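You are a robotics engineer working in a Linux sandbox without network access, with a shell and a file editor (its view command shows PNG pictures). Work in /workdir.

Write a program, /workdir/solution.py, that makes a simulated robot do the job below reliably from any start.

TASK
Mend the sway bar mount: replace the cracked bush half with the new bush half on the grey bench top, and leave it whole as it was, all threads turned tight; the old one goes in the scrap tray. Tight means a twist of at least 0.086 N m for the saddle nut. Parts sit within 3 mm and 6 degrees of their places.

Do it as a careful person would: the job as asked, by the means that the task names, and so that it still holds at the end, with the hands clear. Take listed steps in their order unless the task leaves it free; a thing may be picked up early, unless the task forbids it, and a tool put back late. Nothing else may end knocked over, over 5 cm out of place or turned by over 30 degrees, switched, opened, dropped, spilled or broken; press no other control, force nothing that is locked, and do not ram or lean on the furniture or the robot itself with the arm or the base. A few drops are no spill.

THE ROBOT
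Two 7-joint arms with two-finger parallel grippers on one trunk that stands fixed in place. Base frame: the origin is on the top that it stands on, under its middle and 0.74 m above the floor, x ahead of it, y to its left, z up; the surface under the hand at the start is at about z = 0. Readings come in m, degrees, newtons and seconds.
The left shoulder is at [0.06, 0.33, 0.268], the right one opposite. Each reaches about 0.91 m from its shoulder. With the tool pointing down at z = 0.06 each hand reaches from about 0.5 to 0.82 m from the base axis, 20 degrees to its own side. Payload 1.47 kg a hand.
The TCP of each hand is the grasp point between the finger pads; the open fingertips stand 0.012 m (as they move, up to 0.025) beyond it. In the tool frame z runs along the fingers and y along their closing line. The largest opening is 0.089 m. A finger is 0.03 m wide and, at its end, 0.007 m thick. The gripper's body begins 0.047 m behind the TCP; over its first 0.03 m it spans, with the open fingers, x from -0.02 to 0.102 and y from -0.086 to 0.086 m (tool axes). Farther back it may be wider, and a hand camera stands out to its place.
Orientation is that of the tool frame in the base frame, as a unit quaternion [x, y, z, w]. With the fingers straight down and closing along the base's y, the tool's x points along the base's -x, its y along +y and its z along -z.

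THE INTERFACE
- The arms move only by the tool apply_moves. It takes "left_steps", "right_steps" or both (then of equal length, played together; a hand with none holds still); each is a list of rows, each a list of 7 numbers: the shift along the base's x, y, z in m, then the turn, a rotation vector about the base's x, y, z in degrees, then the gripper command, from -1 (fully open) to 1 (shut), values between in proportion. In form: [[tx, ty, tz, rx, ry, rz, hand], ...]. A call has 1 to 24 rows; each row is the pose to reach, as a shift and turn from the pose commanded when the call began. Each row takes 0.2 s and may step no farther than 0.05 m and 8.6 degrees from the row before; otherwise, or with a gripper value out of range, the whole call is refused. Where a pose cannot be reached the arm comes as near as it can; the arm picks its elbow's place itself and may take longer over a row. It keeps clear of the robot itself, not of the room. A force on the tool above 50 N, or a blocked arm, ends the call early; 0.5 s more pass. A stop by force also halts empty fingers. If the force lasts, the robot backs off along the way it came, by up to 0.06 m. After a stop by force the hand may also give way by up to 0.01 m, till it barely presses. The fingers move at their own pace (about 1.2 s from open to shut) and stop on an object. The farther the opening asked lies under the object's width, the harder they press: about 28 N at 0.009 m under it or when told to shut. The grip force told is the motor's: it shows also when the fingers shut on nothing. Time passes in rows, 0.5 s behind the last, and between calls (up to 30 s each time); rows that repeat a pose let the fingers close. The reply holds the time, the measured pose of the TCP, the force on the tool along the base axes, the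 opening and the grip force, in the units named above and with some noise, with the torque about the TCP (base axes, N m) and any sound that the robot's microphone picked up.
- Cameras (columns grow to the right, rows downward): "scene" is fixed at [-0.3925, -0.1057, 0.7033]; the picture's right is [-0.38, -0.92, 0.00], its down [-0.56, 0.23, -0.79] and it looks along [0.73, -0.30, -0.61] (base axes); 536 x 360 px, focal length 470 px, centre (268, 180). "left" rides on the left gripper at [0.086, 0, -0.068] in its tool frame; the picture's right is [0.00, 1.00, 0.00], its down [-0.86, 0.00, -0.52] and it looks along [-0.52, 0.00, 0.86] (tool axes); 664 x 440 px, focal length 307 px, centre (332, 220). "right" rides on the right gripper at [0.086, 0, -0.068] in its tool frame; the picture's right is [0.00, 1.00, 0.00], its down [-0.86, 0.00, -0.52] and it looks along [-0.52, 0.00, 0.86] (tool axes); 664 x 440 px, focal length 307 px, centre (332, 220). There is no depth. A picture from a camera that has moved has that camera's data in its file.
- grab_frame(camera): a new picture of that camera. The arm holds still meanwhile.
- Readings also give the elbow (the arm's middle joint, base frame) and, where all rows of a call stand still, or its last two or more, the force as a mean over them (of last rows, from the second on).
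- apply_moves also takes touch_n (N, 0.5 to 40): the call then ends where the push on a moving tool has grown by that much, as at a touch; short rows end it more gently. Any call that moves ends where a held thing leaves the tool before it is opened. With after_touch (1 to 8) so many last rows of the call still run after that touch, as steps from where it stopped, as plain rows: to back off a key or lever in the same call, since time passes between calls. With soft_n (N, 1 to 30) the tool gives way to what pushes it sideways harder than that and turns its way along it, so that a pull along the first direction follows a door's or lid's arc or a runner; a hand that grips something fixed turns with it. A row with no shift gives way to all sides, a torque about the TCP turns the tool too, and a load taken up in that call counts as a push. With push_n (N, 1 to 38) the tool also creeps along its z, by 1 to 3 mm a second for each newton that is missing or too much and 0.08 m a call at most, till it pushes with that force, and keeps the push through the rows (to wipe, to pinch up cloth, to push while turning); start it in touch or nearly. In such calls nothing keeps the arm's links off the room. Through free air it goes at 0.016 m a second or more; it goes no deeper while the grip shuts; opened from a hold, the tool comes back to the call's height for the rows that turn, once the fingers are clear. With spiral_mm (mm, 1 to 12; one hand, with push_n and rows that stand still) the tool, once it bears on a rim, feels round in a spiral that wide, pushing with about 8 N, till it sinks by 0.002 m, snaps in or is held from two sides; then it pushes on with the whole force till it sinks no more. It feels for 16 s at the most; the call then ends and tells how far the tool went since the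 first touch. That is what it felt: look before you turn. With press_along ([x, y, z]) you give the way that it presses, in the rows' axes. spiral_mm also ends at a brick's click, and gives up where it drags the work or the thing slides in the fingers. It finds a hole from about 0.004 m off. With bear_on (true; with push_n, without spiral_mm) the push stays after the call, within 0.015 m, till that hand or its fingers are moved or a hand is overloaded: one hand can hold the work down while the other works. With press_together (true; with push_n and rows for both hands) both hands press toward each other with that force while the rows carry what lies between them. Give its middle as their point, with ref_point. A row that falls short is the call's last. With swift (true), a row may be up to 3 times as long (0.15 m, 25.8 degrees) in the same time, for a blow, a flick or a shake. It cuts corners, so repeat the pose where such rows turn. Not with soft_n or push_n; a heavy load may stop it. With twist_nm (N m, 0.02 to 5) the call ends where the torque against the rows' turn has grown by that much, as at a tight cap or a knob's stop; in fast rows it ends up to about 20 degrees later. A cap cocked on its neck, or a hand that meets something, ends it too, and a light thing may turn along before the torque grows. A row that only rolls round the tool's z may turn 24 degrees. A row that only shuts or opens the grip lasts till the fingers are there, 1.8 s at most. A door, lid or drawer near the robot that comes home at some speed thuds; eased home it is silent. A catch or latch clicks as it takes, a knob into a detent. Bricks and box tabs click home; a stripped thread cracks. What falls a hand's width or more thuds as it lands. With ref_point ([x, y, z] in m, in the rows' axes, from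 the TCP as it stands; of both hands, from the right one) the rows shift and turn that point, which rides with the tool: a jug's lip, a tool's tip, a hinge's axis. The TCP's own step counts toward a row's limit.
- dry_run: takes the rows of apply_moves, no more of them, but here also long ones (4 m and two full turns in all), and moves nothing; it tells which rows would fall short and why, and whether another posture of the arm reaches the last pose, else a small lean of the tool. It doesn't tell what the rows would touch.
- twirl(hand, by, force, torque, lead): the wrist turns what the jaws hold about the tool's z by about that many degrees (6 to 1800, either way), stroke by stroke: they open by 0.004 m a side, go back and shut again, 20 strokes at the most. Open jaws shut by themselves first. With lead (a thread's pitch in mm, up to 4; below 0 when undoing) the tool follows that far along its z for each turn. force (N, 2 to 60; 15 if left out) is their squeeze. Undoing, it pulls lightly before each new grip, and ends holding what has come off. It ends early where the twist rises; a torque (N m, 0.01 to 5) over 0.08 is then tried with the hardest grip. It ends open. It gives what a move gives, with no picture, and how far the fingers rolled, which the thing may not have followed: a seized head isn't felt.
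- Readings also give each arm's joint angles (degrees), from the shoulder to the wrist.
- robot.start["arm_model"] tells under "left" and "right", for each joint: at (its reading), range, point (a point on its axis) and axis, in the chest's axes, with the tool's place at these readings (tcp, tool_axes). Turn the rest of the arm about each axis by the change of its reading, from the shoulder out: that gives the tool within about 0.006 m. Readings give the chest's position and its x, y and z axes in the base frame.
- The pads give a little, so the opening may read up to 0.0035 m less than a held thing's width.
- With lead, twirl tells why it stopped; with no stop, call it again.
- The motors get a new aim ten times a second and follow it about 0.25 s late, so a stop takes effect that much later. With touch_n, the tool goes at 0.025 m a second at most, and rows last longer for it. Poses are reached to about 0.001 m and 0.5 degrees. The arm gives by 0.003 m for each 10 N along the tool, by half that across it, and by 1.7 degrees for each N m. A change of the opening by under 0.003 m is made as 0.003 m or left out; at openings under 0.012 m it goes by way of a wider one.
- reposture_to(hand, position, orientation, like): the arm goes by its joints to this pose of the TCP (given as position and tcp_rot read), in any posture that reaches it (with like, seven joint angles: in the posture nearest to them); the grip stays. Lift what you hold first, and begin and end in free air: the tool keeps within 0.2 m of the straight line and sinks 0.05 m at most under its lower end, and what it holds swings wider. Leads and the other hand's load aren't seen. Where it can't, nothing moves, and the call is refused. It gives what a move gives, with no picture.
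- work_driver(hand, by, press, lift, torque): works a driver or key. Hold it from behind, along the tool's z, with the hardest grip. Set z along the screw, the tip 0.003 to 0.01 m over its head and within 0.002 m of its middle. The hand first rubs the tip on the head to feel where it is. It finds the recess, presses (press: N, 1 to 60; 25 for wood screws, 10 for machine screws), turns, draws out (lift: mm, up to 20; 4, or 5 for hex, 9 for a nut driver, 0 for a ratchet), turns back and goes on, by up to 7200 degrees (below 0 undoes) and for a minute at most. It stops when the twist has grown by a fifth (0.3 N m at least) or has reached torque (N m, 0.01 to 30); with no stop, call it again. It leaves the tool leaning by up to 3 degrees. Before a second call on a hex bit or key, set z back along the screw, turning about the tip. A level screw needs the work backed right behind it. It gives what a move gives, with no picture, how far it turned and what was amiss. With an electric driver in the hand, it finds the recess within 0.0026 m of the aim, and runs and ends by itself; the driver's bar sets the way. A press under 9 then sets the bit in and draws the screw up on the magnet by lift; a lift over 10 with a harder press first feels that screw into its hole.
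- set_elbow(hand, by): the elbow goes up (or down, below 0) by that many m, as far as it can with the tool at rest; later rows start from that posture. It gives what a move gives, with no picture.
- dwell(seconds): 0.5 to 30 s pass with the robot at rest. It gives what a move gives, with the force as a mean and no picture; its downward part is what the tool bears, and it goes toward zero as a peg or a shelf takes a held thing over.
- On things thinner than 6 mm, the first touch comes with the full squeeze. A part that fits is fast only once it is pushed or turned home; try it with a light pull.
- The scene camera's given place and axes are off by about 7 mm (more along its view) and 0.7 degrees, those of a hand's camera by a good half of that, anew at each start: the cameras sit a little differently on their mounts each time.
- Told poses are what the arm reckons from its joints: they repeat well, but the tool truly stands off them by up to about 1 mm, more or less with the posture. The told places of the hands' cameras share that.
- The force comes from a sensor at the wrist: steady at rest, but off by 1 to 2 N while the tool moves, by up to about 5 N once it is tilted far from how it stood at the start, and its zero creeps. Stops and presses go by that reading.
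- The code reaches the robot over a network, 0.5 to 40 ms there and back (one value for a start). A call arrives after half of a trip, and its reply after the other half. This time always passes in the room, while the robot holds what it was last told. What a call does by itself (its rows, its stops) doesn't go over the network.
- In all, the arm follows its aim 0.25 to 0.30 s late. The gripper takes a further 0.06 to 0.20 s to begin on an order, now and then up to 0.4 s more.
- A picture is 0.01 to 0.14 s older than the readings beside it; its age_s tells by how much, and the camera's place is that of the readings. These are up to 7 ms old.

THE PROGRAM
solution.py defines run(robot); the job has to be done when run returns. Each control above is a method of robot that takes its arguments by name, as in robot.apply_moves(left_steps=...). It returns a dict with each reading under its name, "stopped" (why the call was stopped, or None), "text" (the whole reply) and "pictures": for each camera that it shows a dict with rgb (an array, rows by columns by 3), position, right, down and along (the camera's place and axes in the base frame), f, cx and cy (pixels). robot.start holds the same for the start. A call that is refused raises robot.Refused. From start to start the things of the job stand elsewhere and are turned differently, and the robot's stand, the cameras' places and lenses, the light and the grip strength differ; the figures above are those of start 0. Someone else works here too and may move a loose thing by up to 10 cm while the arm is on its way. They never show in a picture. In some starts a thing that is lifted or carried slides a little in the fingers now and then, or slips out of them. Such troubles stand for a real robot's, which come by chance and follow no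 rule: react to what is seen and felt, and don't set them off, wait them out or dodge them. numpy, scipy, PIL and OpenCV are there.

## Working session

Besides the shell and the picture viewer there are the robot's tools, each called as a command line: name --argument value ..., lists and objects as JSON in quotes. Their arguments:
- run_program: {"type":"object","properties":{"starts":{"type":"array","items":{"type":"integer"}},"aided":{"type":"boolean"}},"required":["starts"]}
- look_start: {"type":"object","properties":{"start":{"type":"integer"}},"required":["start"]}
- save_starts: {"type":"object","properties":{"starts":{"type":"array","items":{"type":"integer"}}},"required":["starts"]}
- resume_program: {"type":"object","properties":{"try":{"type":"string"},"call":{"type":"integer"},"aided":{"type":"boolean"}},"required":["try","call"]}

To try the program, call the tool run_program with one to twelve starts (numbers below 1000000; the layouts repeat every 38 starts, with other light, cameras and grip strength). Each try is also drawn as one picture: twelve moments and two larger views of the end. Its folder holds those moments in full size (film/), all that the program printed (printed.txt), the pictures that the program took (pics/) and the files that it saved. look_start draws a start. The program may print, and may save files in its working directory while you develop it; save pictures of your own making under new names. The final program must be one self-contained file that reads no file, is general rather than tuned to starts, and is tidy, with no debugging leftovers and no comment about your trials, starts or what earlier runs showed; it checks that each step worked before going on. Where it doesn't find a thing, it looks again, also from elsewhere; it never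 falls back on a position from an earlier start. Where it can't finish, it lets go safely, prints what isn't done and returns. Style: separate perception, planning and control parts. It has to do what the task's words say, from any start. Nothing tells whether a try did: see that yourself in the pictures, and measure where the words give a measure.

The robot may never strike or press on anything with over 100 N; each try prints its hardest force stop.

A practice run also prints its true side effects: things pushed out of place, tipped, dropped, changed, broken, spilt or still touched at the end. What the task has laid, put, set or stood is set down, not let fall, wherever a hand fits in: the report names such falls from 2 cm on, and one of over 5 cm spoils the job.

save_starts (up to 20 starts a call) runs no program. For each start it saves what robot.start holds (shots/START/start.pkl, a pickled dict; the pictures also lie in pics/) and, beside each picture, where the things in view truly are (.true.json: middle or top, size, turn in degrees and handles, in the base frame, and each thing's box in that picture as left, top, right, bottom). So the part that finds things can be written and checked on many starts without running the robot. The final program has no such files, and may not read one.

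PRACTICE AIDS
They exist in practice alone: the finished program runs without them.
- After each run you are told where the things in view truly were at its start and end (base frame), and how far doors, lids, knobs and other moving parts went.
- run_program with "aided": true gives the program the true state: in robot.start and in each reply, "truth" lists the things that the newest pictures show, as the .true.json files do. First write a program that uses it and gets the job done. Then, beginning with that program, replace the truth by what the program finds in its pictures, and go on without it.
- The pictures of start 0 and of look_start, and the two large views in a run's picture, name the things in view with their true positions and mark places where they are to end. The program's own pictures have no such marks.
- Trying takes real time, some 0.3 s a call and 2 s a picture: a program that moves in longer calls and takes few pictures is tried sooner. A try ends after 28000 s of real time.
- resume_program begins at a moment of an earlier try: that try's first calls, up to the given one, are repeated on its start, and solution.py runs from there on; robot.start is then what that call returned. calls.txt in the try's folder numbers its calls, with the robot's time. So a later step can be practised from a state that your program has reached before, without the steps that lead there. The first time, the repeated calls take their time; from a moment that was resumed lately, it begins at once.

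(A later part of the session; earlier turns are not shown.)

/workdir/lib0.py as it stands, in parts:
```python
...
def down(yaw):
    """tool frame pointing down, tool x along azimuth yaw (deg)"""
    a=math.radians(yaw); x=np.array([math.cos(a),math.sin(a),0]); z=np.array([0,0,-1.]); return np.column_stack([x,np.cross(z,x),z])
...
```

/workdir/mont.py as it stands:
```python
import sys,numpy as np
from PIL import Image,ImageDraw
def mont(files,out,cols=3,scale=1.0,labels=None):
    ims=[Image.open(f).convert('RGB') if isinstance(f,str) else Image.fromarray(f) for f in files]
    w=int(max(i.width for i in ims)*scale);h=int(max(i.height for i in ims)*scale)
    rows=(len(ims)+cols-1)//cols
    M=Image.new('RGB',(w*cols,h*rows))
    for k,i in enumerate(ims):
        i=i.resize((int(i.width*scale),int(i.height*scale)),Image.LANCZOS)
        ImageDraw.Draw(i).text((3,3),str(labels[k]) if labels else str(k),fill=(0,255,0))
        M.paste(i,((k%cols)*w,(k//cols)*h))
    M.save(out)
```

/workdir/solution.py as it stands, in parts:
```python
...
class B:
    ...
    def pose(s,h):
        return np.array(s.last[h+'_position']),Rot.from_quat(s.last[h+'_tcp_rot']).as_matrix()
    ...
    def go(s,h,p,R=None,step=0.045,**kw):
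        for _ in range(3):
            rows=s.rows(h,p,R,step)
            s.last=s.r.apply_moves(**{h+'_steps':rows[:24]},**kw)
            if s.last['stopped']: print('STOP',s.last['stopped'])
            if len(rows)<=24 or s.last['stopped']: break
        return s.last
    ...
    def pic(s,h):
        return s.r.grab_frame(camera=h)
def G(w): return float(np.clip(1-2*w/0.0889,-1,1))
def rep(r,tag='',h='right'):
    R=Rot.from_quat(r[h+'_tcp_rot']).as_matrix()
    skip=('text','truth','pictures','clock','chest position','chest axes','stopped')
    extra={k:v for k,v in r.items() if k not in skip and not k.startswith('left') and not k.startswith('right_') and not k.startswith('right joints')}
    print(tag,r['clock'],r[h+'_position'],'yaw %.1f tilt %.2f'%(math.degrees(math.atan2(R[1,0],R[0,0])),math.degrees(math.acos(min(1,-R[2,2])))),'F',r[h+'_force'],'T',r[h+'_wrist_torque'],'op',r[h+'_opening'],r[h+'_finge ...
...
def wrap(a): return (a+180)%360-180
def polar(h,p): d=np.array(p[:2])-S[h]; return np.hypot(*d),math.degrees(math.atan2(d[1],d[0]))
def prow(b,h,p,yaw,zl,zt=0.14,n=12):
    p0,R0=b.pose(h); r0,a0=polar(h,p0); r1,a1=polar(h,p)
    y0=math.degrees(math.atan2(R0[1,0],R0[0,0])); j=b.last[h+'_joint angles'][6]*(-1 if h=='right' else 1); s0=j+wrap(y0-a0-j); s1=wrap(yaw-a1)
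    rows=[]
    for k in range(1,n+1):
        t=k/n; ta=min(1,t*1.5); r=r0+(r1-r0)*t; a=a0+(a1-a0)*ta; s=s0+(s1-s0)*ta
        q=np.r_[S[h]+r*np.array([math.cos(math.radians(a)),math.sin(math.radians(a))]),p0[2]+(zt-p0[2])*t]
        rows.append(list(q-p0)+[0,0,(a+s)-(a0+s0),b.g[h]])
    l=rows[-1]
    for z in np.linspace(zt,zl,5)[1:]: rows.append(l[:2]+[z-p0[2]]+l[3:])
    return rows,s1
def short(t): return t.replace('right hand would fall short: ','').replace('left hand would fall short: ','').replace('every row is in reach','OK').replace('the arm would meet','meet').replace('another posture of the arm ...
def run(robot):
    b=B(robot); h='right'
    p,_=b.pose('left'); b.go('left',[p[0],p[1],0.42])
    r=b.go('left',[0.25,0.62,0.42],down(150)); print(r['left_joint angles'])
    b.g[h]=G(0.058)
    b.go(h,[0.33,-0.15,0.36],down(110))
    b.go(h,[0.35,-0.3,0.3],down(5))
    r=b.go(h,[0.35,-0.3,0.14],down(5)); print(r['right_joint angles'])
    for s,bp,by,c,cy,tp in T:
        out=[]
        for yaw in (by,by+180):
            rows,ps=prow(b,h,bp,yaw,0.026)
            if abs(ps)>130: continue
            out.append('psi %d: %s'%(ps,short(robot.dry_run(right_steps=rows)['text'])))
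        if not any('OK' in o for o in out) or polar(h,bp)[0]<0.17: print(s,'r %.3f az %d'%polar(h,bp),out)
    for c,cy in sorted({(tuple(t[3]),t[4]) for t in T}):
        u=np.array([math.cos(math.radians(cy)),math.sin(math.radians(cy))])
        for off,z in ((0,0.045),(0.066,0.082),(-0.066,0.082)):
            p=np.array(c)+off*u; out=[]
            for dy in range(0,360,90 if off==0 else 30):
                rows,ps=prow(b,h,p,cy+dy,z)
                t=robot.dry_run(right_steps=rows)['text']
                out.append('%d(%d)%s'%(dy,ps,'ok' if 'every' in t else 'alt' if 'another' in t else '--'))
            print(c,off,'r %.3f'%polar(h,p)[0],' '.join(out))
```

```bash
cd /workdir
cat > kin.py <<'E'
class Kinematics:
    """Forward and inverse kinematics of one arm, from the model that the robot tells."""

    def __init__(self, model, chest):
        self.q0 = np.radians(model['at'])
        self.limits = np.radians(model['range'])
        self.points = np.array(model['point']) + chest
        axes = np.array(model['axis'])
        self.axes = axes / np.linalg.norm(axes, axis=1)[:, None]
        self.tcp = np.array(model['tcp']) + chest
        self.tool = Rot.from_matrix(np.array(model['tool_axes']).T).as_matrix()
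        self.shoulder = self.points[0]

    def forward(self, q):
        """Joint points, joint axes, TCP and tool frame for rows of joint angles (radians)."""
        q = np.atleast_2d(q)
        R = np.broadcast_to(np.eye(3), (len(q), 3, 3))
        t = np.zeros((len(q), 3))
        points, axes = [], []
        for j in range(7):
            point = R @ self.points[j] + t
            points.append(point)
            axes.append(R @ self.axes[j])
            R = R @ Rot.from_rotvec(np.outer(q[:, j] - self.q0[j], self.axes[j])).as_matrix()
            t = point - R @ self.points[j]
        return np.stack(points, 1), np.stack(axes, 1), R @ self.tcp + t, R @ self.tool

    def inverse(self, q, position, frame, steps=25):
        """Damped least squares from each row of q; returns the angles and which rows arrived."""
        q = np.array(np.atleast_2d(q), float)
        for step in range(steps + 1):
            points, axes, tcp, tool = self.forward(q)
            turn = Rot.from_matrix(frame @ tool.transpose(0, 2, 1)).as_rotvec()
            error = np.hstack([position - tcp, 0.2 * turn])
            if step == steps:
                break
            J = np.concatenate([np.cross(axes, tcp[:, None] - points), 0.2 * axes], 2)
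            gram = J.transpose(0, 2, 1) @ J + 1e-4 * np.eye(6)
            change = (J @ np.linalg.solve(gram, error[..., None]))[..., 0]
            q += change * np.minimum(1, 0.5 / (np.abs(change).max(1) + 1e-9))[:, None]
        middle = self.limits.mean(1)
        q = middle + (q - middle + np.pi) % (2 * np.pi) - np.pi
        return q, np.linalg.norm(error, axis=1) < 5e-4

    def margin(self, q):
        """How far each row is from the joints' ends, in degrees."""
        return np.degrees(np.minimum(q - self.limits[:, 0], self.limits[:, 1] - q))
E
cat lib0.py kin.py > kt.py; cat >> kt.py <<'E'
if __name__=='__main__':
    import pickle,time
    d=pickle.load(open('shots/3/start.pkl','rb'))
    K=Kinematics(d['arm_model']['right'],np.array(d['chest position']))
    np.set_printoptions(precision=3,suppress=True,linewidth=160)
    print(K.forward(np.radians([77.0, -99.8, -57.1, 176.5, -57.8, 101.5, 29.1]))[2:])
    P,A,t,R=K.forward(np.zeros(7)); print(P[0],A[0],t,R)
    rng=np.random.default_rng(0)
    for p,yaw in (([0.212,-0.255,0.04],-45),):
        t0=time.time()
        q,ok=K.inverse(rng.uniform(K.limits[:,0],K.limits[:,1],(600,7)),np.array(p),down(yaw),40)
        print(time.time()-t0,ok.mean())
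        q=q[ok&(K.margin(q).min(1)>0)]
        P,A,t,R=K.forward(q)
        keep=[]
        for i in np.lexsort((q[:,0],np.sign(q[:,1]),np.sign(q[:,5]))):
            if all(np.abs(q[i]-q[k]).max()>0.25 for k in keep): keep.append(i); print(np.degrees(q[i]).round().astype(int),'E',P[i,3],'W',P[i,4])
E
python3 kt.py
```

```text
(array([[ 0.212, -0.256,  0.11 ]]), array([[[ 0.709,  0.705,  0.003],
        [ 0.705, -0.709,  0.002],
        [ 0.004,  0.001, -1.   ]]]))
[[ 0.06  -0.33   0.268]
 [ 0.06  -0.33   0.268]
 [ 0.06  -0.33   0.561]
 [ 0.112 -0.33   0.561]
 [ 0.035 -0.33   0.904]
 [ 0.035 -0.33   0.904]
 [-0.041 -0.33   1.001]] [[ 0.  0.  1.]
 [ 0.  1.  0.]
 [ 0. -0.  1.]
 [-0.  1.  0.]
 [ 0. -0.  1.]
 [-0.  1.  0.]
 [ 0. -0.  1.]] [[-0.041 -0.33   1.15 ]] [[[-1.  0.  0.]
  [-0. -1. -0.]
  [ 0. -0.  1.]]]
0.08322668075561523 1.0
[-77 -88  83 172 -97 -89 156] E [ 0.045 -0.033  0.284] W [ 0.239 -0.326  0.287]
[ -74  -64   78  171 -106  -66  161] E [ 0.037 -0.067  0.406] W [ 0.245 -0.323  0.287]
[ -70  -47   74  169 -115  -51  169] E [ 0.036 -0.12   0.478] W [ 0.254 -0.318  0.287]
[ -62  -28   69  165 -131  -36 -173] E [ 0.046 -0.199  0.535] W [ 0.272 -0.302  0.287]
[ -54  -18   66  163 -145  -30 -155] E [ 0.057 -0.245  0.553] W [ 0.283 -0.282  0.287]
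[ -45  -12   61  161 -157  -27 -140] E [ 0.068 -0.273  0.56 ] W [ 0.288 -0.262  0.287]
[ -22   -6   44  160 -170  -25 -123] E [ 0.078 -0.298  0.563] W [ 0.286 -0.239  0.287]
[  60   -5  -31  159  174  -25 -100] E [ 0.092 -0.327  0.564] W [ 0.274 -0.212  0.287]
[ 86  -8 -53 160 165 -26 -88] E [ 0.101 -0.343  0.563] W [ 0.264 -0.2    0.287]
[110 -21 -67 164 140 -31 -55] E [ 0.135 -0.397  0.548] W [ 0.226 -0.18   0.287]
[117 -33 -71 167 126 -39 -38] E [ 0.17  -0.437  0.523] W [ 0.203 -0.18   0.287]
[123 -49 -75 169 113 -53 -25] E [ 0.218 -0.482  0.469] W [ 0.186 -0.184  0.287]
[126 -64 -78 171 106 -66 -19] E [ 0.254 -0.508  0.406] W [ 0.178 -0.187  0.287]
[129 -84 -83 172  98 -85 -14] E [ 0.284 -0.523  0.306] W [ 0.173 -0.19   0.287]
[-119    5  148  159  173  -25 -100] E [ 0.093 -0.328  0.564] W [ 0.274 -0.211  0.287]
[-97   8 129 160 166 -26 -90] E [ 0.099 -0.341  0.563] W [ 0.266 -0.202  0.287]
[-77  15 116 162 151 -28 -69] E [ 0.118 -0.372  0.557] W [ 0.243 -0.186  0.287]
[-69  23 112 164 138 -32 -53] E [ 0.139 -0.401  0.546] W [ 0.223 -0.18   0.287]
[-62  36 108 167 123 -42 -35] E [ 0.18  -0.447  0.514] W [ 0.199 -0.18   0.287]
[-54  63 102 171 106 -65 -19] E [ 0.252 -0.507  0.411] W [ 0.179 -0.187  0.287]
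[-51  87  97 172  97 -88 -13] E [ 0.286 -0.523  0.29 ] W [ 0.172 -0.19   0.287]
[103  89 -96 172 -96 -90 156] E [ 0.046 -0.033  0.28 ] W [ 0.239 -0.326  0.287]
[ 106   63 -102  171 -106  -65  161] E [ 0.037 -0.069  0.41 ] W [ 0.246 -0.323  0.287]
[ 112   41 -107  168 -119  -46  173] E [ 0.038 -0.144  0.5  ] W [ 0.259 -0.315  0.287]
[ 119   27 -111  165 -132  -35 -172] E [ 0.047 -0.204  0.537] W [ 0.273 -0.3    0.287]
[ 127   17 -114  162 -147  -29 -153] E [ 0.059 -0.249  0.554] W [ 0.284 -0.279  0.287]
[ 137   11 -120  161 -158  -27 -139] E [ 0.068 -0.275  0.561] W [ 0.288 -0.26   0.287]
[ 164    6 -141  159 -172  -25 -120] E [ 0.08  -0.301  0.564] W [ 0.285 -0.236  0.287]
```

```bash
cd /workdir; cat > geo.py <<'E'
import numpy as np,json,pickle,cv2
def cam(f):
    c=json.load(open(f.replace('.png','.json'))); c={k:np.array(v) for k,v in c.items()}; c['rgb']=cv2.imread(f)[...,::-1].copy(); return c
def onz(c,u,v,z=0):
    d=c['along']+c['right']*(u-c['cx'])/c['f']+c['down']*(v-c['cy'])/c['f']; return c['position']+d*(z-c['position'][2])/d[2]
def proj(c,P):
    d=np.asarray(P)-c['position']; z=d@c['along']; return np.stack([c['cx']+c['f']*(d@c['right'])/z,c['cy']+c['f']*(d@c['down'])/z],-1),z
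def ortho(c,x0,x1,y0,y1,res,z=0):
    X,Y=np.meshgrid(np.arange(x1,x0,-res),np.arange(y1,y0,-res),indexing='ij')
    uv,d=proj(c,np.stack([X,Y,X*0+z],-1)); uv[d<=0]=-9
    return cv2.remap(c['rgb'],uv[...,0].astype('f4')-.5,uv[...,1].astype('f4')-.5,cv2.INTER_LINEAR)
E
python3 -c "
from geo import *; from mont import *
L=[1,9,14,19,23,10,12,20,27,35]
ims=[]
for s in L:
    o=ortho(cam(f'shots/{s}/pics/000_scene.png'),-0.5,1.0,-1.0,1.0,0.005)
    for k in range(0,400,40): o[:,k]=o[:,k]//2+[0,100,0]
    for k in range(0,300,40): o[k]=o[k]//2+[0,100,0]
    cv2.circle(o,(200,200),3,(255,0,0),-1)
    ims.append(o)
mont(ims,'pics/m0.png',4,labels=L)
"
```

```text
(no output)
```

View /workdir/pics/m0.png

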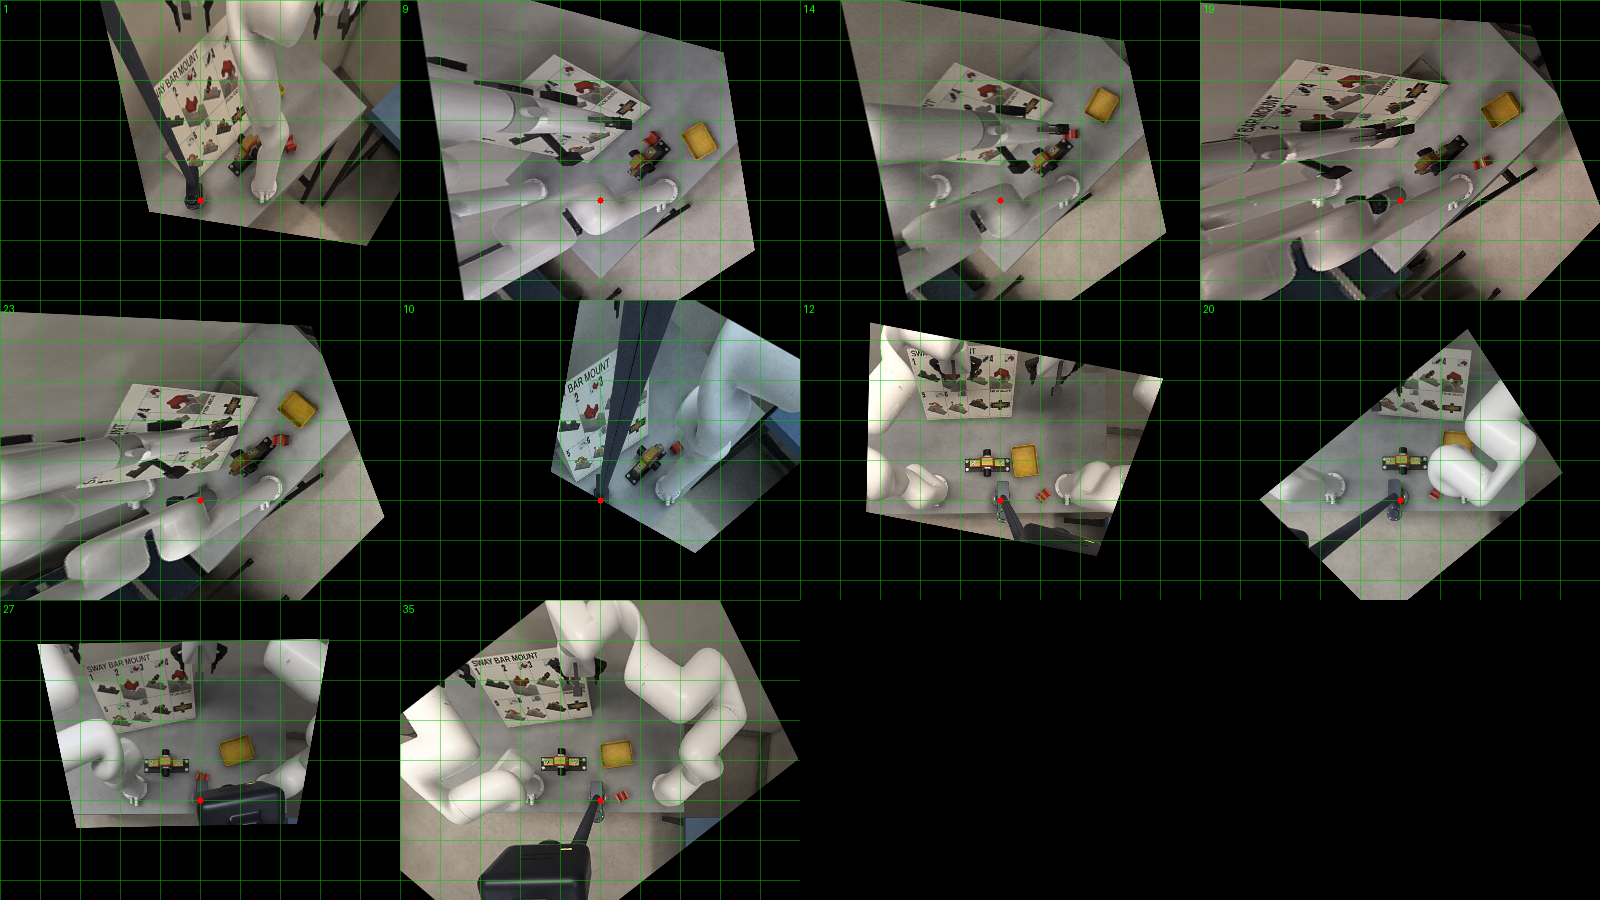

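```bash
cd /workdir
python3 - <<'E'
s=open('solution.py').read()
i=s.index('def run(robot)')
head=s[:i].replace("j=b.last[h+'_joint angles'][6]*(-1 if h=='right' else 1); s0=j+wrap(y0-a0-j); s1=wrap(yaw-a1)","s0=wrap(y0-a0); s1=wrap(yaw-a1)")
open('probe_head.py','w').write(head+open('kin.py').read())
E
cat probe_head.py > solution.py; cat >> solution.py <<'E'
def run(robot):
    b=B(robot); h='right'
    K=Kinematics(robot.start['arm_model'][h],np.array(robot.start['chest position']))
    p,_=b.pose('left'); b.go('left',[p[0],p[1],0.42])
    r=b.go('left',[0.237,0.153,0.42]); print(r['left_joint angles'])
    b.g[h]=G(0.058)
    b.go(h,[0.33,-0.45,0.3],down(-110))
    b.go(h,[0.33,-0.42,0.25],down(-40))
    for like in ([60,-20,-75,150,135,-45,-90],[-120,20,105,150,135,-45,-90],[-95,-20,75,150,-135,-45,140],[85,20,-105,150,-135,-45,140]):
        hub=np.array([0.33,-0.42,0.22])
        q,ok=K.inverse(np.radians(like),hub,down(-40)); q=np.degrees(q[0]).round(1)
        try: r=b.last=robot.reposture_to(hand=h,position=list(hub),orientation=list(Rot.from_matrix(down(-40)).as_quat()),like=list(q))
        except robot.Refused as e: print('refused',q,e); continue
        print('LIKE',q,r['right_joint angles']); rep(r)
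        b.pic('scene')
        r=b.go(h,[0.33,-0.42,0.14],down(-40)); print(r['right_joint angles'])
        bad=[]
        for s,bp,by,c,cy,tp in T:
            if polar(h,bp)[0]>0.2 and s not in (35,27): continue
            out=[]
            for yaw in (by,by+180):
                rows,ps=prow(b,h,bp,yaw,0.026)
                t=robot.dry_run(right_steps=rows)['text']
                out.append('%d%s'%(ps,'ok' if 'every' in t else 'alt' if 'another' in t else '--'))
            if not any('ok' in o for o in out): bad.append((s,out))
        print(bad)
        for c,cy in [((0.177,-0.219),-45),((0.212,-0.255),-45)]:
            u=np.array([math.cos(math.radians(cy)),math.sin(math.radians(cy))])
            for off,z in ((0,0.045),(0.066,0.082),(-0.066,0.082)):
                p=np.array(c)+off*u; out=[]
                for dy in range(0,360,90 if off==0 else 45):
                    rows,ps=prow(b,h,p,cy+dy,z)
                    t=robot.dry_run(right_steps=rows)['text']
                    out.append('(%d)%s'%(ps,'ok' if 'every' in t else 'alt' if 'another' in t else '--'))
                print(c,off,' '.join(out))
        for p,y in (([0.212,-0.255,0.14],-45),([0.165,-0.208,0.12],-45),([0.165,-0.208,0.12],45),([0.3,-0.3,0.12],0),([0.5,-0.35,0.12],0),([0.33,-0.42,0.14],-40),([0.33,-0.42,0.22],-40)):
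            r=b.go(h,p,down(y)); print(p,y,r['right_joint angles'],[v for k,v in r.items() if 'right joints' in k or 'out of reach' in k])
E
```

```text
(no output)
```

run_program --starts '[3]'

```text
start 3: the program ran to its end; ended at 76 s after 245 calls; force stops 0; side effects: none; picture: runs/010_start3/film.png
truly, at the start (base frame, m): bush half middle [0.248, -0.391, 0.014], turned -146.0 degrees; bar stub middle [0.212, -0.255, 0.048], turned -45.0 degrees; bush half middle [0.212, -0.255, 0.063], turned -45.0 degrees; saddle clamp middle [0.212, -0.255, 0.066], turned -45.0 degrees; saddle nut middle [0.165, -0.208, 0.061], turned -45.0 degrees; saddle nut middle [0.259, -0.301, 0.061], turned -45.0 degrees; cracked bush half middle [0.212, -0.255, 0.034], turned -45.0 degrees; tray top [0.532, -0.321, 0.004], turned -70.0 degrees; leaflet middle [0.342, -0.043, 0.133], turned -44.0 degrees; scrap tray middle [0.532, -0.321, 0.015], turned -70.0 degrees
truly, at the end (base frame, m): bush half middle [0.248, -0.391, 0.014], turned -146.0 degrees; bar stub middle [0.212, -0.255, 0.048], turned -45.0 degrees; bush half middle [0.212, -0.255, 0.063], turned -45.0 degrees; saddle clamp middle [0.212, -0.255, 0.066], turned -45.0 degrees; saddle nut middle [0.165, -0.208, 0.061], turned -45.0 degrees; saddle nut middle [0.259, -0.301, 0.061], turned -45.0 degrees; cracked bush half middle [0.212, -0.255, 0.034], turned -45.0 degrees; tray top [0.532, -0.321, 0.004], turned -70.0 degrees; scrap tray middle [0.532, -0.321, 0.015], turned -70.0 degrees; leaflet middle [0.342, -0.043, 0.133], turned -44.0 degrees
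alt (-143)ok (-98)ok
(0.212, -0.255) -0.066 (-94)ok (-49)ok (-4)ok (40)alt (85)alt (130)alt (175)-- (-139)alt
[0.212, -0.255, 0.14] -45 [-102.3, 30.6, 144.4, 156.1, 157.3, -51.6, -74.4] [[270.0, -20.0]]
[0.165, -0.208, 0.12] -45 [-84.7, 27.2, 146.9, 158.3, 159.9, -46.8, -56.2] [[60.0, -30.0]]
[0.165, -0.208, 0.12] 45 [-69.2, 33.7, 137.2, 159.6, 151.1, -50.5, -121.4] ["row 11 (row 11: the arm would meet the robot's body; short by 0.0 m and 3.0 degrees)", [140.0, 0.0]]
[0.3, -0.3, 0.12] 0 [-85.4, 27.0, 109.0, 144.7, 146.2, -50.3, -131.1] [[340.0, -80.0]]
[0.5, -0.35, 0.12] 0 [-45.7, 48.6, 69.0, 99.2, 131.0, -68.1, -142.6] [[350.0, -50.0]]
[0.33, -0.42, 0.14] -40 [-101.4, 19.1, 95.2, 133.4, 155.2, -51.0, -129.7] [[320.0, -90.0]]
[0.33, -0.42, 0.22] -40 [-113.4, 24.2, 112.7, 126.3, 155.4, -65.7, -128.1] [[320.0, -80.0]]
refused [-109.4  -31.5   67.9  127.2 -148.7  -68.9  162.9] it found no way there; nothing moved
LIKE [  70.7   31.5 -112.1  127.3 -148.7  -68.9  162.9] [67.9, 35.7, -112.1, 127.9, -145.2, -71.0, 158.6]
 59.5 [0.3303, -0.4199, 0.2191] yaw -40.0 tilt 0.11 F [-0.2, 0.1, -0.3] T [-0.01, -0.03, 0.01] op 0.0581 0.0  
[60.3, 37.3, -101.1, 136.3, -136.8, -60.5, 151.5]
[(12, ['23alt', '-156--']), (15, ['84--', '-95--']), (20, ['-136alt', '43alt']), (29, ['-71--', '108--']), (35, ['14alt', '-165alt'])]
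(0.177, -0.219) 0 (-88)alt (1)ok (91)ok (-178)--
(0.177, -0.219) 0.066 (-66)ok (-21)ok (23)ok (68)ok (113)ok (158)ok (-156)alt (-111)alt
(0.177, -0.219) -0.066 (-110)alt (-65)ok (-20)ok (24)ok (69)ok (114)ok (159)ok (-155)alt
(0.212, -0.255) 0 (-71)ok (18)ok (108)ok (-161)--
(0.212, -0.255) 0.066 (-53)ok (-8)ok (36)ok (81)ok (126)ok (171)ok (-143)alt (-98)alt
(0.212, -0.255) -0.066 (-94)alt (-49)ok (-4)ok (40)ok (85)ok (130)ok (175)-- (-139)alt
[0.212, -0.255, 0.14] -45 [113.3, 66.2, -126.0, 162.3, -130.2, -77.0, 172.8] [[10.0, -360.0]]
[0.165, -0.208, 0.12] -45 [117.5, 70.6, -124.7, 164.3, -128.1, -79.9, 175.4] ["row 1 (row 1: the arm would meet the robot's body; short by 0.012 m and 0.0 degrees)", [10.0, -240.0]]
[0.165, -0.208, 0.12] 45 [145.4, 52.6, -126.5, 163.4, -134.6, -63.6, 115.7] [[70.0, -160.0]]
[0.3, -0.3, 0.12] 0 [95.1, 36.3, -109.0, 146.5, -137.1, -55.5, 134.2] [[70.0, -350.0]]
[0.5, -0.35, 0.12] 0 [42.1, 50.9, -72.4, 100.3, -127.9, -69.8, 134.9] [[50.0, -340.0]]
[0.33, -0.42, 0.14] -40 [59.1, 41.0, -101.6, 136.7, -133.6, -62.9, 148.4] [[50.0, -360.0]]
[0.33, -0.42, 0.22] -40 [64.3, 41.9, -113.0, 129.0, -140.3, -74.6, 151.9] [[40.0, -360.0]]
```

```bash
cd /workdir; head -30 runs/010_start3/printed.txt | cut -c1-200; python3 -c "
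from mont import *
import glob
L=sorted(glob.glob('runs/010_start3/pics/*_scene.png'))[1:]
mont(L,'pics/m0.png',3)
"
```

```text
[39.3, -40.2, 3.0, 119.2, 2.0, 100.7, -138.0]
LIKE [  74.2  -34.1  -67.8  127.6  146.5  -70.2 -117. ] [75.0, -35.4, -67.7, 127.9, 145.4, -70.9, -115.6]
 13.1 [0.3298, -0.4202, 0.22] yaw -40.0 tilt 0.00 F [0.0, 0.0, -0.2] T [-0.01, -0.01, 0.0] op 0.0581 0.1  
[81.8, -33.7, -79.9, 135.7, 140.0, -58.2, -112.2]
[(15, ['84--', '-95--']), (27, ['171alt', '-8alt']), (29, ['-71--', '108--']), (35, ['14alt', '-165alt'])]
(0.177, -0.219) 0 (-88)ok (1)ok (91)alt (-178)--
(0.177, -0.219) 0.066 (-66)ok (-21)ok (23)ok (68)ok (113)alt (158)alt (-156)ok (-111)ok
(0.177, -0.219) -0.066 (-110)ok (-65)ok (-20)ok (24)ok (69)ok (114)alt (159)alt (-155)ok
(0.212, -0.255) 0 (-71)ok (18)ok (108)alt (-161)--
(0.212, -0.255) 0.066 (-53)ok (-8)ok (36)ok (81)ok (126)alt (171)alt (-143)ok (-98)ok
(0.212, -0.255) -0.066 (-94)ok (-49)ok (-4)ok (40)ok (85)ok (130)alt (175)-- (-139)ok
[0.212, -0.255, 0.14] -45 [73.8, -29.0, -33.8, 155.3, 159.7, -51.0, -78.6] [[270.0, -160.0]]
[0.165, -0.208, 0.12] -45 [79.5, -22.9, -22.6, 157.5, 167.8, -44.9, -67.8] [[60.0, -180.0]]
[0.165, -0.208, 0.12] 45 [108.1, -32.3, -41.5, 159.3, 152.6, -49.6, -134.8] [[150.0, -90.0]]
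[0.3, -0.3, 0.12] 0 [93.9, -26.6, -70.3, 144.8, 146.1, -50.0, -131.1] [[340.0, -80.0]]
[0.5, -0.35, 0.12] 0 [134.4, -48.3, -111.5, 99.4, 131.5, -67.7, -143.3] [[350.0, -40.0]]
[0.33, -0.42, 0.14] -40 [78.0, -20.7, -83.1, 133.9, 153.3, -51.7, -126.9] [[320.0, -90.0]]
[0.33, -0.42, 0.22] -40 [67.4, -24.4, -68.2, 125.8, 155.6, -66.1, -128.6] [[320.0, -80.0]]
LIKE [-105.8   34.1  112.1  127.6  146.5  -70.2 -117. ] [-103.2, 37.9, 112.3, 128.1, 143.4, -72.4, -112.9]
 33.0 [0.3304, -0.4204, 0.2203] yaw -40.1 tilt 0.11 F [-0.1, 0.1, -0.1] T [-0.01, -0.03, 0.0] op 0.0581 0.1  
[-97.5, 35.7, 100.6, 136.0, 138.2, -59.5, -110.0]
[(12, ['23alt', '-156--']), (15, ['84--', '-95--']), (18, ['176--', '-3alt']), (19, ['154alt', '-25alt']), (29, ['-71--', '108--']), (33, ['46alt', '-133alt']), (34, ['48alt', '-131alt']), (35, ['14al
(0.177, -0.219) 0 (-88)ok (1)alt (91)alt (-178)--
(0.177, -0.219) 0.066 (-66)ok (-21)ok (23)alt (68)alt (113)alt (158)alt (-156)ok (-111)ok
(0.177, -0.219) -0.066 (-110)ok (-65)ok (-20)ok (24)alt (69)alt (114)alt (159)alt (-155)ok
(0.212, -0.255) 0 (-71)ok (18)alt (108)alt (-161)--
(0.212, -0.255) 0.066 (-53)ok (-8)ok (36)ok (81)alt (126)alt (171)alt (-143)ok (-98)ok
(0.212, -0.255) -0.066 (-94)ok (-49)ok (-4)ok (40)alt (85)alt (130)alt (175)-- (-139)alt
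[0.212, -0.255, 0.14] -45 [-102.3, 30.6, 144.4, 156.1, 157.3, -51.6, -74.4] [[270.0, -20.0]]
[0.165, -0.208, 0.12] -45 [-84.7, 27.2, 146.9, 158.3, 159.9, -46.8, -56.2] [[60.0, -30.0]]
```

View /workdir/pics/m0.png

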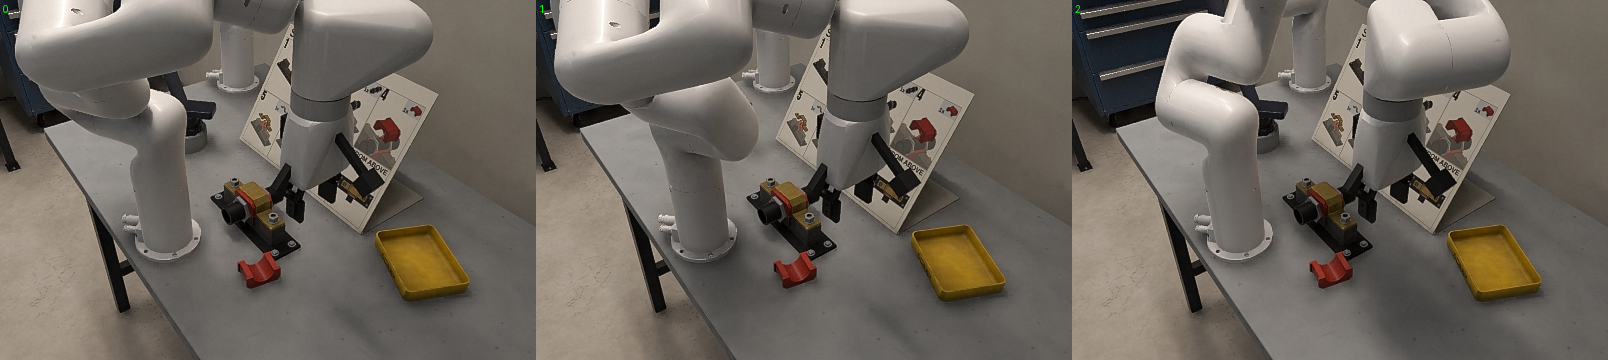

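```bash
cd /workdir
mkdir -p src; cat > src/a_base.py <<'E'
import math

import cv2
import numpy as np
from scipy import ndimage
from scipy.spatial import ConvexHull
from scipy.spatial.transform import Rotation as Rot

UP = np.array([0.0, 0.0, 1.0])
FULL_OPENING = 0.0889


class Trouble(Exception):
    """A step did not work."""


def wrap(angle, period=360.0):
    return (angle + period / 2) % period - period / 2


def heading(yaw):
    return np.array([math.cos(math.radians(yaw)), math.sin(math.radians(yaw)), 0.0])


def bearing(vector):
    return math.degrees(math.atan2(vector[1], vector[0]))


def at_height(point, z):
    return np.array([point[0], point[1], z])


def pointing_down(yaw):
    """The tool frame with the fingers down and the camera toward this yaw."""
    x = heading(yaw)
    return np.column_stack([x, np.cross(-UP, x), -UP])


def tip_reach(opening):
    """How far the fingertips stand beyond the TCP."""
    return float(np.interp(opening, [0.0, 0.017, 0.032, 0.044, 0.052, 0.07, FULL_OPENING],
                           [0.0250, 0.0255, 0.0249, 0.0238, 0.0227, 0.0186, 0.0125]))


E
cat > exp_lib.py <<'E'
S={'right':np.array([0.06,-0.33]),'left':np.array([0.06,0.33])}
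def G(w): return float(np.clip(1-2*w/0.0889,-1,1))
class A:
    def __init__(s,robot,h='right'):
        s.r=robot; s.h=h; s.last=robot.start; s.g=G(s.last[h+'_opening']) if s.last[h+'_finger_force']<8 else 1; s.sync()
    def sync(s): s.c=s.p.copy(); s.cy=s.yaw; s.cR=s.R
    @property
    def p(s): return np.array(s.last[s.h+'_position'])
    @property
    def R(s): return Rot.from_quat(s.last[s.h+'_tcp_rot']).as_matrix()
    @property
    def yaw(s): return bearing(s.R[:,0])
    def psi(s,p,yaw): return (yaw-bearing(np.array(p[:2])-S[s.h])+170)%360-170
    def go(s,p,yaw=None,step=0.04,tag=None,**kw):
        p=np.array(p,float); y0=bearing(s.cR[:,0])
        dy=0 if yaw is None else (bearing(p[:2]-S[s.h])+s.psi(p,yaw))-(bearing(s.c[:2]-S[s.h])+s.psi(s.c,y0))
        n=max(1,math.ceil(np.linalg.norm(p-s.c)/step),math.ceil(abs(dy)/8))
        c0=s.c.copy()
        for i in range(0,n,24):
            rows=[]
            for k in range(i+1,min(n,i+24)+1):
                rows.append(list(c0+(p-c0)*k/n-s.c)+list((Rot.from_matrix(pointing_down(y0+dy*(k/n))@s.cR.T)).as_rotvec(degrees=True))+[s.g])
            s.last=s.r.apply_moves(**{s.h+'_steps':rows},**kw)
            if s.last['stopped'] or any('out of reach' in k for k in s.last) or 'push_n' in kw: s.sync(); break
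            s.c=c0+(p-c0)*k/n; s.cR=pointing_down(y0+dy*k/n)
        if tag is not None or s.last['stopped']: s.rep(tag or '')
        return s.last
    def grip(s,w,tag=None):
        s.g=G(w); s.last=s.r.apply_moves(**{s.h+'_steps':[[0,0,0,0,0,0,s.g]]})
        if tag is not None: s.rep(tag)
    def rep(s,tag=''):
        r=s.last;h=s.h
        skip=('text','truth','pictures','clock','chest position','chest axes','stopped')
        extra={k:v for k,v in r.items() if k not in skip and not k.startswith('left') and not k.startswith('right_') and not k.startswith('right joints') and not k.startswith('stopped')}
        print(tag,r['clock'],r[h+'_position'],'e',((s.p-s.c)*1000).round(1),'y %.1f'%s.yaw,'F',r[h+'_force'],'T',r[h+'_wrist_torque'],'op',r[h+'_opening'],r[h+'_finger_force'],(r['stopped'] or '')[:90],extra or '')
    def pic(s,name=None,cam=None):
        r=s.r.grab_frame(camera=cam or s.h)
        if name: print('     ',[(t['name'],t['centre'],t['yaw'],t.get('tilt')) for t in r.get('truth',[]) if name in t['name']])
        return r
    def twirl(s,**kw):
        s.last=s.r.twirl(hand=s.h,**kw); s.sync(); s.rep('twirl')
        s.g=1 if s.last[s.h+'_finger_force']>8 else G(s.last[s.h+'_opening'])
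    def tuck(s):
        hub=np.array([0.33,-0.42,0.25])
        s.last=s.r.reposture_to(hand=s.h,position=list(hub),orientation=list(Rot.from_matrix(pointing_down(-40)).as_quat()),like=[75,-35,-68,128,145,-71,-116]); s.sync()
E
cat src/a_base.py exp_lib.py > solution.py; cat >> solution.py <<'E'
def run(robot):
    l=A(robot,'left'); p=l.p
    robot.apply_moves(left_steps=[[0,0,0.04*k,0,0,0,-1] for k in (1,2)]+[[-0.02*k,0.025*k,0.08,0,0,0,-1] for k in range(1,8)])
    a=A(robot); a.tuck(); a.rep()
    M=np.array([0.2121,-0.2546,0]); u=heading(-45)
    a.go([0.33,-0.42,0.12],-40,tag='')
    a.pic()
    for k,(sg,spot) in enumerate(((1,[0.36,-0.31]),(-1,[0.33,-0.26]))):
        N=M+sg*0.066*u
        a.grip(0.032)
        a.go(N+[0,0,0.115],-15,tag='over'); a.pic()
        a.go(N+[0,0,0.083],step=0.005,touch_n=4,tag='down')
        for _ in range(4):
            a.twirl(by=-1800,force=20,lead=-1.5)
            if a.last['stopped']: break
        print(a.last['right_joint angles'])
        a.go(at_height(a.c,0.125),step=0.01,tag='lift'); a.pic('nut')
        a.go(at_height(spot,0.125),-15,tag='carry')
        a.go(at_height(spot,0.04)); a.go(at_height(spot,0.02),step=0.003,touch_n=3,tag='set')
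        a.grip(0.032); a.go(at_height(spot,0.06),tag=''); a.pic('nut')
        a.go(at_height(spot,0.125))
    a.grip(0.0889)
    a.go(M+[0,0,0.12],-45,tag=''); a.pic()
    a.go(M+[0,0,0.12],45,tag=''); a.pic()
E
```

```text
(no output)
```

run_program --starts '[3]' --aided true

```text
start 3: the program ran to its end; ended at 345 s after 40 calls; force stops 0; side effects: none; picture: runs/011_start3/film.png
truly, at the start (base frame, m): bush half middle [0.248, -0.391, 0.014], turned -146.0 degrees; bar stub middle [0.212, -0.255, 0.048], turned -45.0 degrees; bush half middle [0.212, -0.255, 0.063], turned -45.0 degrees; saddle clamp middle [0.212, -0.255, 0.066], turned -45.0 degrees; saddle nut middle [0.165, -0.208, 0.061], turned -45.0 degrees; saddle nut middle [0.259, -0.301, 0.061], turned -45.0 degrees; cracked bush half middle [0.212, -0.255, 0.034], turned -45.0 degrees; tray top [0.532, -0.321, 0.004], turned -70.0 degrees; leaflet middle [0.342, -0.043, 0.133], turned -44.0 degrees; scrap tray middle [0.532, -0.321, 0.015], turned -70.0 degrees
truly, at the end (base frame, m): bush half middle [0.248, -0.391, 0.014], turned -146.0 degrees; bar stub middle [0.212, -0.255, 0.048], turned -45.0 degrees; bush half middle [0.212, -0.255, 0.063], turned -45.0 degrees; saddle clamp middle [0.212, -0.255, 0.066], turned -45.0 degrees; saddle nut middle [0.331, -0.26, 0.007], turned -45.0 degrees; saddle nut middle [0.36, -0.309, 0.007], turned -45.0 degrees; cracked bush half middle [0.212, -0.255, 0.034], turned -45.0 degrees; tray top [0.532, -0.321, 0.004], turned -70.0 degrees; leaflet middle [0.342, -0.043, 0.133], turned -44.0 degrees; scrap tray middle [0.532, -0.321, 0.015], turned -70.0 degrees
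0.01, -0.01] op 0.0168 28.4  
      [('saddle nut', [0.165, -0.208, 0.061], -45.0, 0), ('saddle nut', [0.259, -0.301, 0.103], 35.0, 1)]
carry 163.5 [0.36, -0.3105, 0.1248] e [ 0.  -0.5 -0.2] y -14.9 F [-0.4, 0.0, -0.5] T [0.01, -0.07, 0.0] op 0.0168 27.7  
set 166.4 [0.3595, -0.3097, 0.0286] e [0. 0. 0.] y -14.7 F [0.0, -0.3, 0.1] T [0.05, 0.03, -0.01] op 0.0168 27.9 stopped in row 6 (right hand): the force on the tool changed by as much as was asked; the  
 168.4 [0.3606, -0.3108, 0.0601] e [ 0.6 -0.8  0.1] y -14.7 F [0.0, 0.0, -0.2] T [-0.01, -0.02, 0.0] op 0.0324 0.1  
      [('saddle nut', [0.165, -0.208, 0.061], -45.0, 0), ('saddle nut', [0.36, -0.309, 0.007], -45.0, 0)]
over 172.1 [0.1654, -0.2082, 0.1147] e [-0.  -0.3 -0.3] y -15.1 F [0.0, 0.2, -0.6] T [-0.03, -0.01, 0.0] op 0.0324 0.1  
down 174.1 [0.1659, -0.2082, 0.0827] e [ 0.5 -0.3 -0.3] y -15.1 F [0.2, -0.1, -0.7] T [0.0, 0.02, -0.01] op 0.0324 0.0  
twirl 237.8 [0.1652, -0.2083, 0.0859] e [0. 0. 0.] y 115.4 F [0.1, 0.0, -0.7] T [0.0, 0.0, 0.01] op 0.0265 0.0  {'fingers rolled': -850.0, 'strokes': 6}
twirl 311.1 [0.1653, -0.2076, 0.0901] e [0. 0. 0.] y 116.2 F [-0.2, -0.3, -0.8] T [0.05, -0.03, 0.0] op 0.0265 0.0  {'fingers rolled': -900.0, 'strokes': 6}
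twirl 327.9 [0.166, -0.2092, 0.0951] e [0. 0. 0.] y 116.2 F [-0.3, 0.0, -0.9] T [0.0, -0.04, 0.01] op 0.0168 27.5 it has come off its thread and is still held {'fingers rolled': -180.0, 'strokes': 2}
[136.9, -57.1, -59.4, 167.1, 126.6, -63.6, -171.6]
lift 329.1 [0.1655, -0.2091, 0.1253] e [-0.5  0.1  0.3] y 116.2 F [-0.4, 0.0, -0.7] T [0.0, -0.06, 0.01] op 0.0168 28.0  
      [('saddle nut', [0.165, -0.208, 0.104], 86.0, 1), ('saddle nut', [0.36, -0.309, 0.007], -45.0, 0)]
carry 333.1 [0.3301, -0.2601, 0.1252] e [ 0.1 -0.1  0.2] y -14.9 F [-0.8, 0.0, -0.7] T [0.0, -0.13, 0.0] op 0.0168 27.7  
set 336.1 [0.3302, -0.2598, 0.0285] e [0. 0. 0.] y -14.8 F [-0.9, -0.1, 0.0] T [0.03, -0.09, 0.01] op 0.0168 28.2 stopped in row 6 (right hand): the force on the tool changed by as much as was asked; the  
 338.0 [0.3294, -0.2604, 0.0601] e [-0.6 -0.4  0.1] y -14.8 F [-0.5, 0.0, -0.9] T [0.0, -0.08, 0.01] op 0.0324 0.0  
      [('saddle nut', [0.331, -0.26, 0.007], -45.0, 0), ('saddle nut', [0.36, -0.309, 0.007], -45.0, 0)]
 342.1 [0.2115, -0.255, 0.1198] e [-0.6 -0.4 -0.2] y -45.5 F [-0.5, -0.1, -0.8] T [0.01, -0.07, 0.01] op 0.0889 0.1  
 345.1 [0.2118, -0.2543, 0.1201] e [-0.3  0.3  0.1] y 45.2 F [-0.6, -0.2, -0.4] T [0.04, -0.1, 0.01] op 0.0889 0.1
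```

```bash
cd /workdir
cat src/a_base.py exp_lib.py > solution.py; cat >> solution.py <<'E'
def run(robot):
    a=A(robot)
    M=np.array([0.2121,-0.2546,0]); u=heading(-45)
    def put(spot,yaw,z,name,op):
        a.go(at_height(spot,0.14),yaw,step=0.025,tag='carry')
        a.go(at_height(spot,z+0.012)); a.go(at_height(spot,z-0.01),step=0.003,touch_n=4,tag='set')
        a.grip(op); a.go(at_height(spot,0.075)); a.pic(name)
        a.go(at_height(spot,0.14))
    # clamp, closing along its length
    a.go(M+[0,0,0.12],45); a.grip(0.085)
    a.go(M+[0,0,0.078],step=0.005,touch_n=4,tag='down'); a.grip(0.055,'grip'); a.pic('clamp')
    a.go(M+[0,0,0.085],step=0.002,tag='lift'); a.go(M+[0,0,0.14],step=0.01,tag='lift'); a.pic('clamp')
    put([0.36,-0.48],-45,0.029,'clamp',0.085)
    a.go(M+[0,0,0.14],45); a.pic()
    a.go(M+[0,0,0.12],-45); a.grip(0.06); a.pic()
    # upper half, closing along the bar
    a.go(M+[0,0,0.096],step=0.005,touch_n=4,tag='down'); a.grip(0.03,'grip'); a.pic('half')
    a.go(M+[0,0,0.103],step=0.002,tag='lift'); a.go(M+[0,0,0.14],step=0.01,tag='lift'); a.pic('half')
    put([0.25,-0.50],-45,0.047,'half',0.06)
    a.go(M+[0,0,0.12],-45); a.pic()
    a.go(M+[0,0,0.12],45); a.grip(0.05); a.pic()
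    # bar at its middle
    a.go(M+[0,0,0.085]);a.go(M+[0,0,0.06],step=0.003,touch_n=3,tag='down'); a.go(a.c+[0,0,0.0015]); a.grip(0.02,'grip'); a.pic('bar')
    a.go(a.c+[0,0,0.007],step=0.002,tag='lift'); a.go(M+[0,0,0.14],step=0.01,tag='lift'); a.pic('bar')
    put([0.43,-0.40],0,0.048,'bar',0.05)
    a.go(M+[0,0,0.12],45); a.pic()
    a.go(M+[0,0,0.12],-45); a.grip(0.06); a.pic()
    a.go(M+[0,0,0.08],step=0.005,touch_n=4); a.pic()
    a.go(M+[0,0,0.048],step=0.005,touch_n=4,tag='down'); a.grip(0.03,'grip'); a.pic('cracked')
    a.go(M+[0,0,0.055],step=0.002,tag='lift'); a.go(M+[0,0,0.14],step=0.01,tag='lift'); a.pic('cracked')
    put([0.532,-0.321],-20,0.032,'cracked',0.06)
    a.go(M+[0,0,0.12],45); a.pic()
    a.go(M+[0,0,0.12],-45); a.pic()
    a.go(M+[0,0,0.08],-45); a.pic()
E
```

```text
(no output)
```

resume_program --try "runs/011_start3" --call 40 --aided true

```text
start 3: the program ran to its end; ended at 440 s after 79 calls; force stops 1, the hardest at 65 N; side effects: none; picture: runs/012_start3/film.png
truly, at the start (base frame, m): bush half middle [0.248, -0.391, 0.014], turned -146.0 degrees; bar stub middle [0.212, -0.255, 0.048], turned -45.0 degrees; bush half middle [0.212, -0.255, 0.063], turned -45.0 degrees; saddle clamp middle [0.212, -0.255, 0.066], turned -45.0 degrees; saddle nut middle [0.165, -0.208, 0.061], turned -45.0 degrees; saddle nut middle [0.259, -0.301, 0.061], turned -45.0 degrees; cracked bush half middle [0.212, -0.255, 0.034], turned -45.0 degrees; tray top [0.532, -0.321, 0.004], turned -70.0 degrees; leaflet middle [0.342, -0.043, 0.133], turned -44.0 degrees; scrap tray middle [0.532, -0.321, 0.015], turned -70.0 degrees
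truly, at the end (base frame, m): bush half middle [0.248, -0.391, 0.014], turned -146.0 degrees; bar stub middle [0.532, -0.322, 0.027], turned -20.0 degrees; bush half middle [0.25, -0.5, 0.014], turned -45.0 degrees; saddle clamp middle [0.251, -0.5, 0.017], turned -45.0 degrees; saddle nut middle [0.331, -0.26, 0.007], turned -45.0 degrees; saddle nut middle [0.36, -0.309, 0.007], turned -45.0 degrees; cracked bush half middle [0.213, -0.254, 0.034], turned -45.0 degrees; tray top [0.533, -0.321, 0.004], turned -70.0 degrees; leaflet middle [0.342, -0.043, 0.133], turned -44.0 degrees; scrap tray middle [0.533, -0.321, 0.015], turned -70.0 degrees
opped in row 7 (right hand): the force on the tool changed by as much as was asked; the  
grip 396.1 [0.212, -0.2545, 0.0728] e [-0.3  0.3  0. ] y 44.9 F [0.2, -0.4, -0.5] T [0.02, -0.13, -0.01] op 0.0371 28.6  
      [('bar stub', [0.212, -0.254, 0.048], -45.0, 3)]
lift 397.6 [0.2113, -0.2553, 0.0802] e [-1.  -0.5  0.4] y 44.9 F [-1.1, -0.1, -4.3] T [-0.01, -0.13, 0.01] op 0.0371 28.0  
lift 399.2 [0.2123, -0.2549, 0.134] e [0. 0. 0.] y 44.9 F [-0.9, -0.4, -0.6] T [0.06, -0.14, 0.01] op 0.0195 0.0 stopped in row 7 (right hand): the held thing left the tool; the commanded pose is now the 
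      [('bar stub', [0.211, -0.255, 0.048], -45.0, 6)]
carry 402.1 [0.43, -0.4006, 0.1395] e [-0.  -0.6 -0.5] y -0.2 F [-0.8, 0.1, -0.5] T [-0.01, -0.12, 0.0] op 0.0195 0.1  
set 405.6 [0.4302, -0.4001, 0.0378] e [ 0.2 -0.1 -0.2] y 0.0 F [-0.6, 0.0, -0.5] T [0.01, -0.11, 0.02] op 0.0195 0.1  
      [('bar stub', [0.211, -0.255, 0.048], -45.0, 6)]
 417.2 [0.2115, -0.2553, 0.0894] e [0. 0. 0.] y -44.8 F [-0.7, -0.1, -0.3] T [0.01, -0.11, 0.01] op 0.0608 19.1 stopped in row 8 (right hand): the force on the tool changed by as much as was asked; the  
down 418.3 [0.2122, -0.2542, 0.0879] e [0. 0. 0.] y -44.9 F [-0.5, 0.1, -0.5] T [0.06, -0.08, 0.01] op 0.0608 16.5 stopped in row 3 (right hand): the force on the tool changed by as much as was asked; the  
grip 419.6 [0.2122, -0.2543, 0.0881] e [ 0.  -0.1  0.2] y -44.9 F [-0.3, 0.0, -0.7] T [0.02, -0.1, 0.01] op 0.0608 27.5  
      [('cracked bush half', [0.212, -0.255, 0.034], -45.0, 0)]
lift 422.4 [0.2142, -0.2534, 0.0864] e [0. 0. 0.] y -45.0 F [-0.1, 0.3, -0.8] T [0.01, -0.07, 0.02] op 0.0608 28.1 stopped in row 12 (right hand): the force on the tool passed its limit at 65 N (the readin {'stops so far': '1, the hardest at 65 N'}
lift 424.2 [0.2115, -0.2552, 0.1396] e [-0.6 -0.6 -0.4] y -45.0 F [-0.5, 0.1, -5.1] T [-0.01, -0.08, 0.0] op 0.0608 28.0  {'stops so far': '1, the hardest at 65 N'}
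      [('cracked bush half', [0.213, -0.254, 0.034], -45.0, 0)]
carry 427.7 [0.5322, -0.3212, 0.1391] e [ 0.2 -0.2 -0.9] y -20.2 F [-1.1, -0.3, -5.1] T [0.03, -0.12, 0.02] op 0.0608 27.5  {'stops so far': '1, the hardest at 65 N'}
set 429.5 [0.5325, -0.3205, 0.0665] e [0. 0. 0.] y -20.1 F [-0.6, -0.2, -4.7] T [0.05, -0.08, 0.02] op 0.0608 27.8 stopped in row 1 (right hand): the force on the tool changed by as much as was asked; the  {'stops so far': '1, the hardest at 65 N'}
      [('cracked bush half', [0.213, -0.254, 0.034], -45.0, 0)]
```

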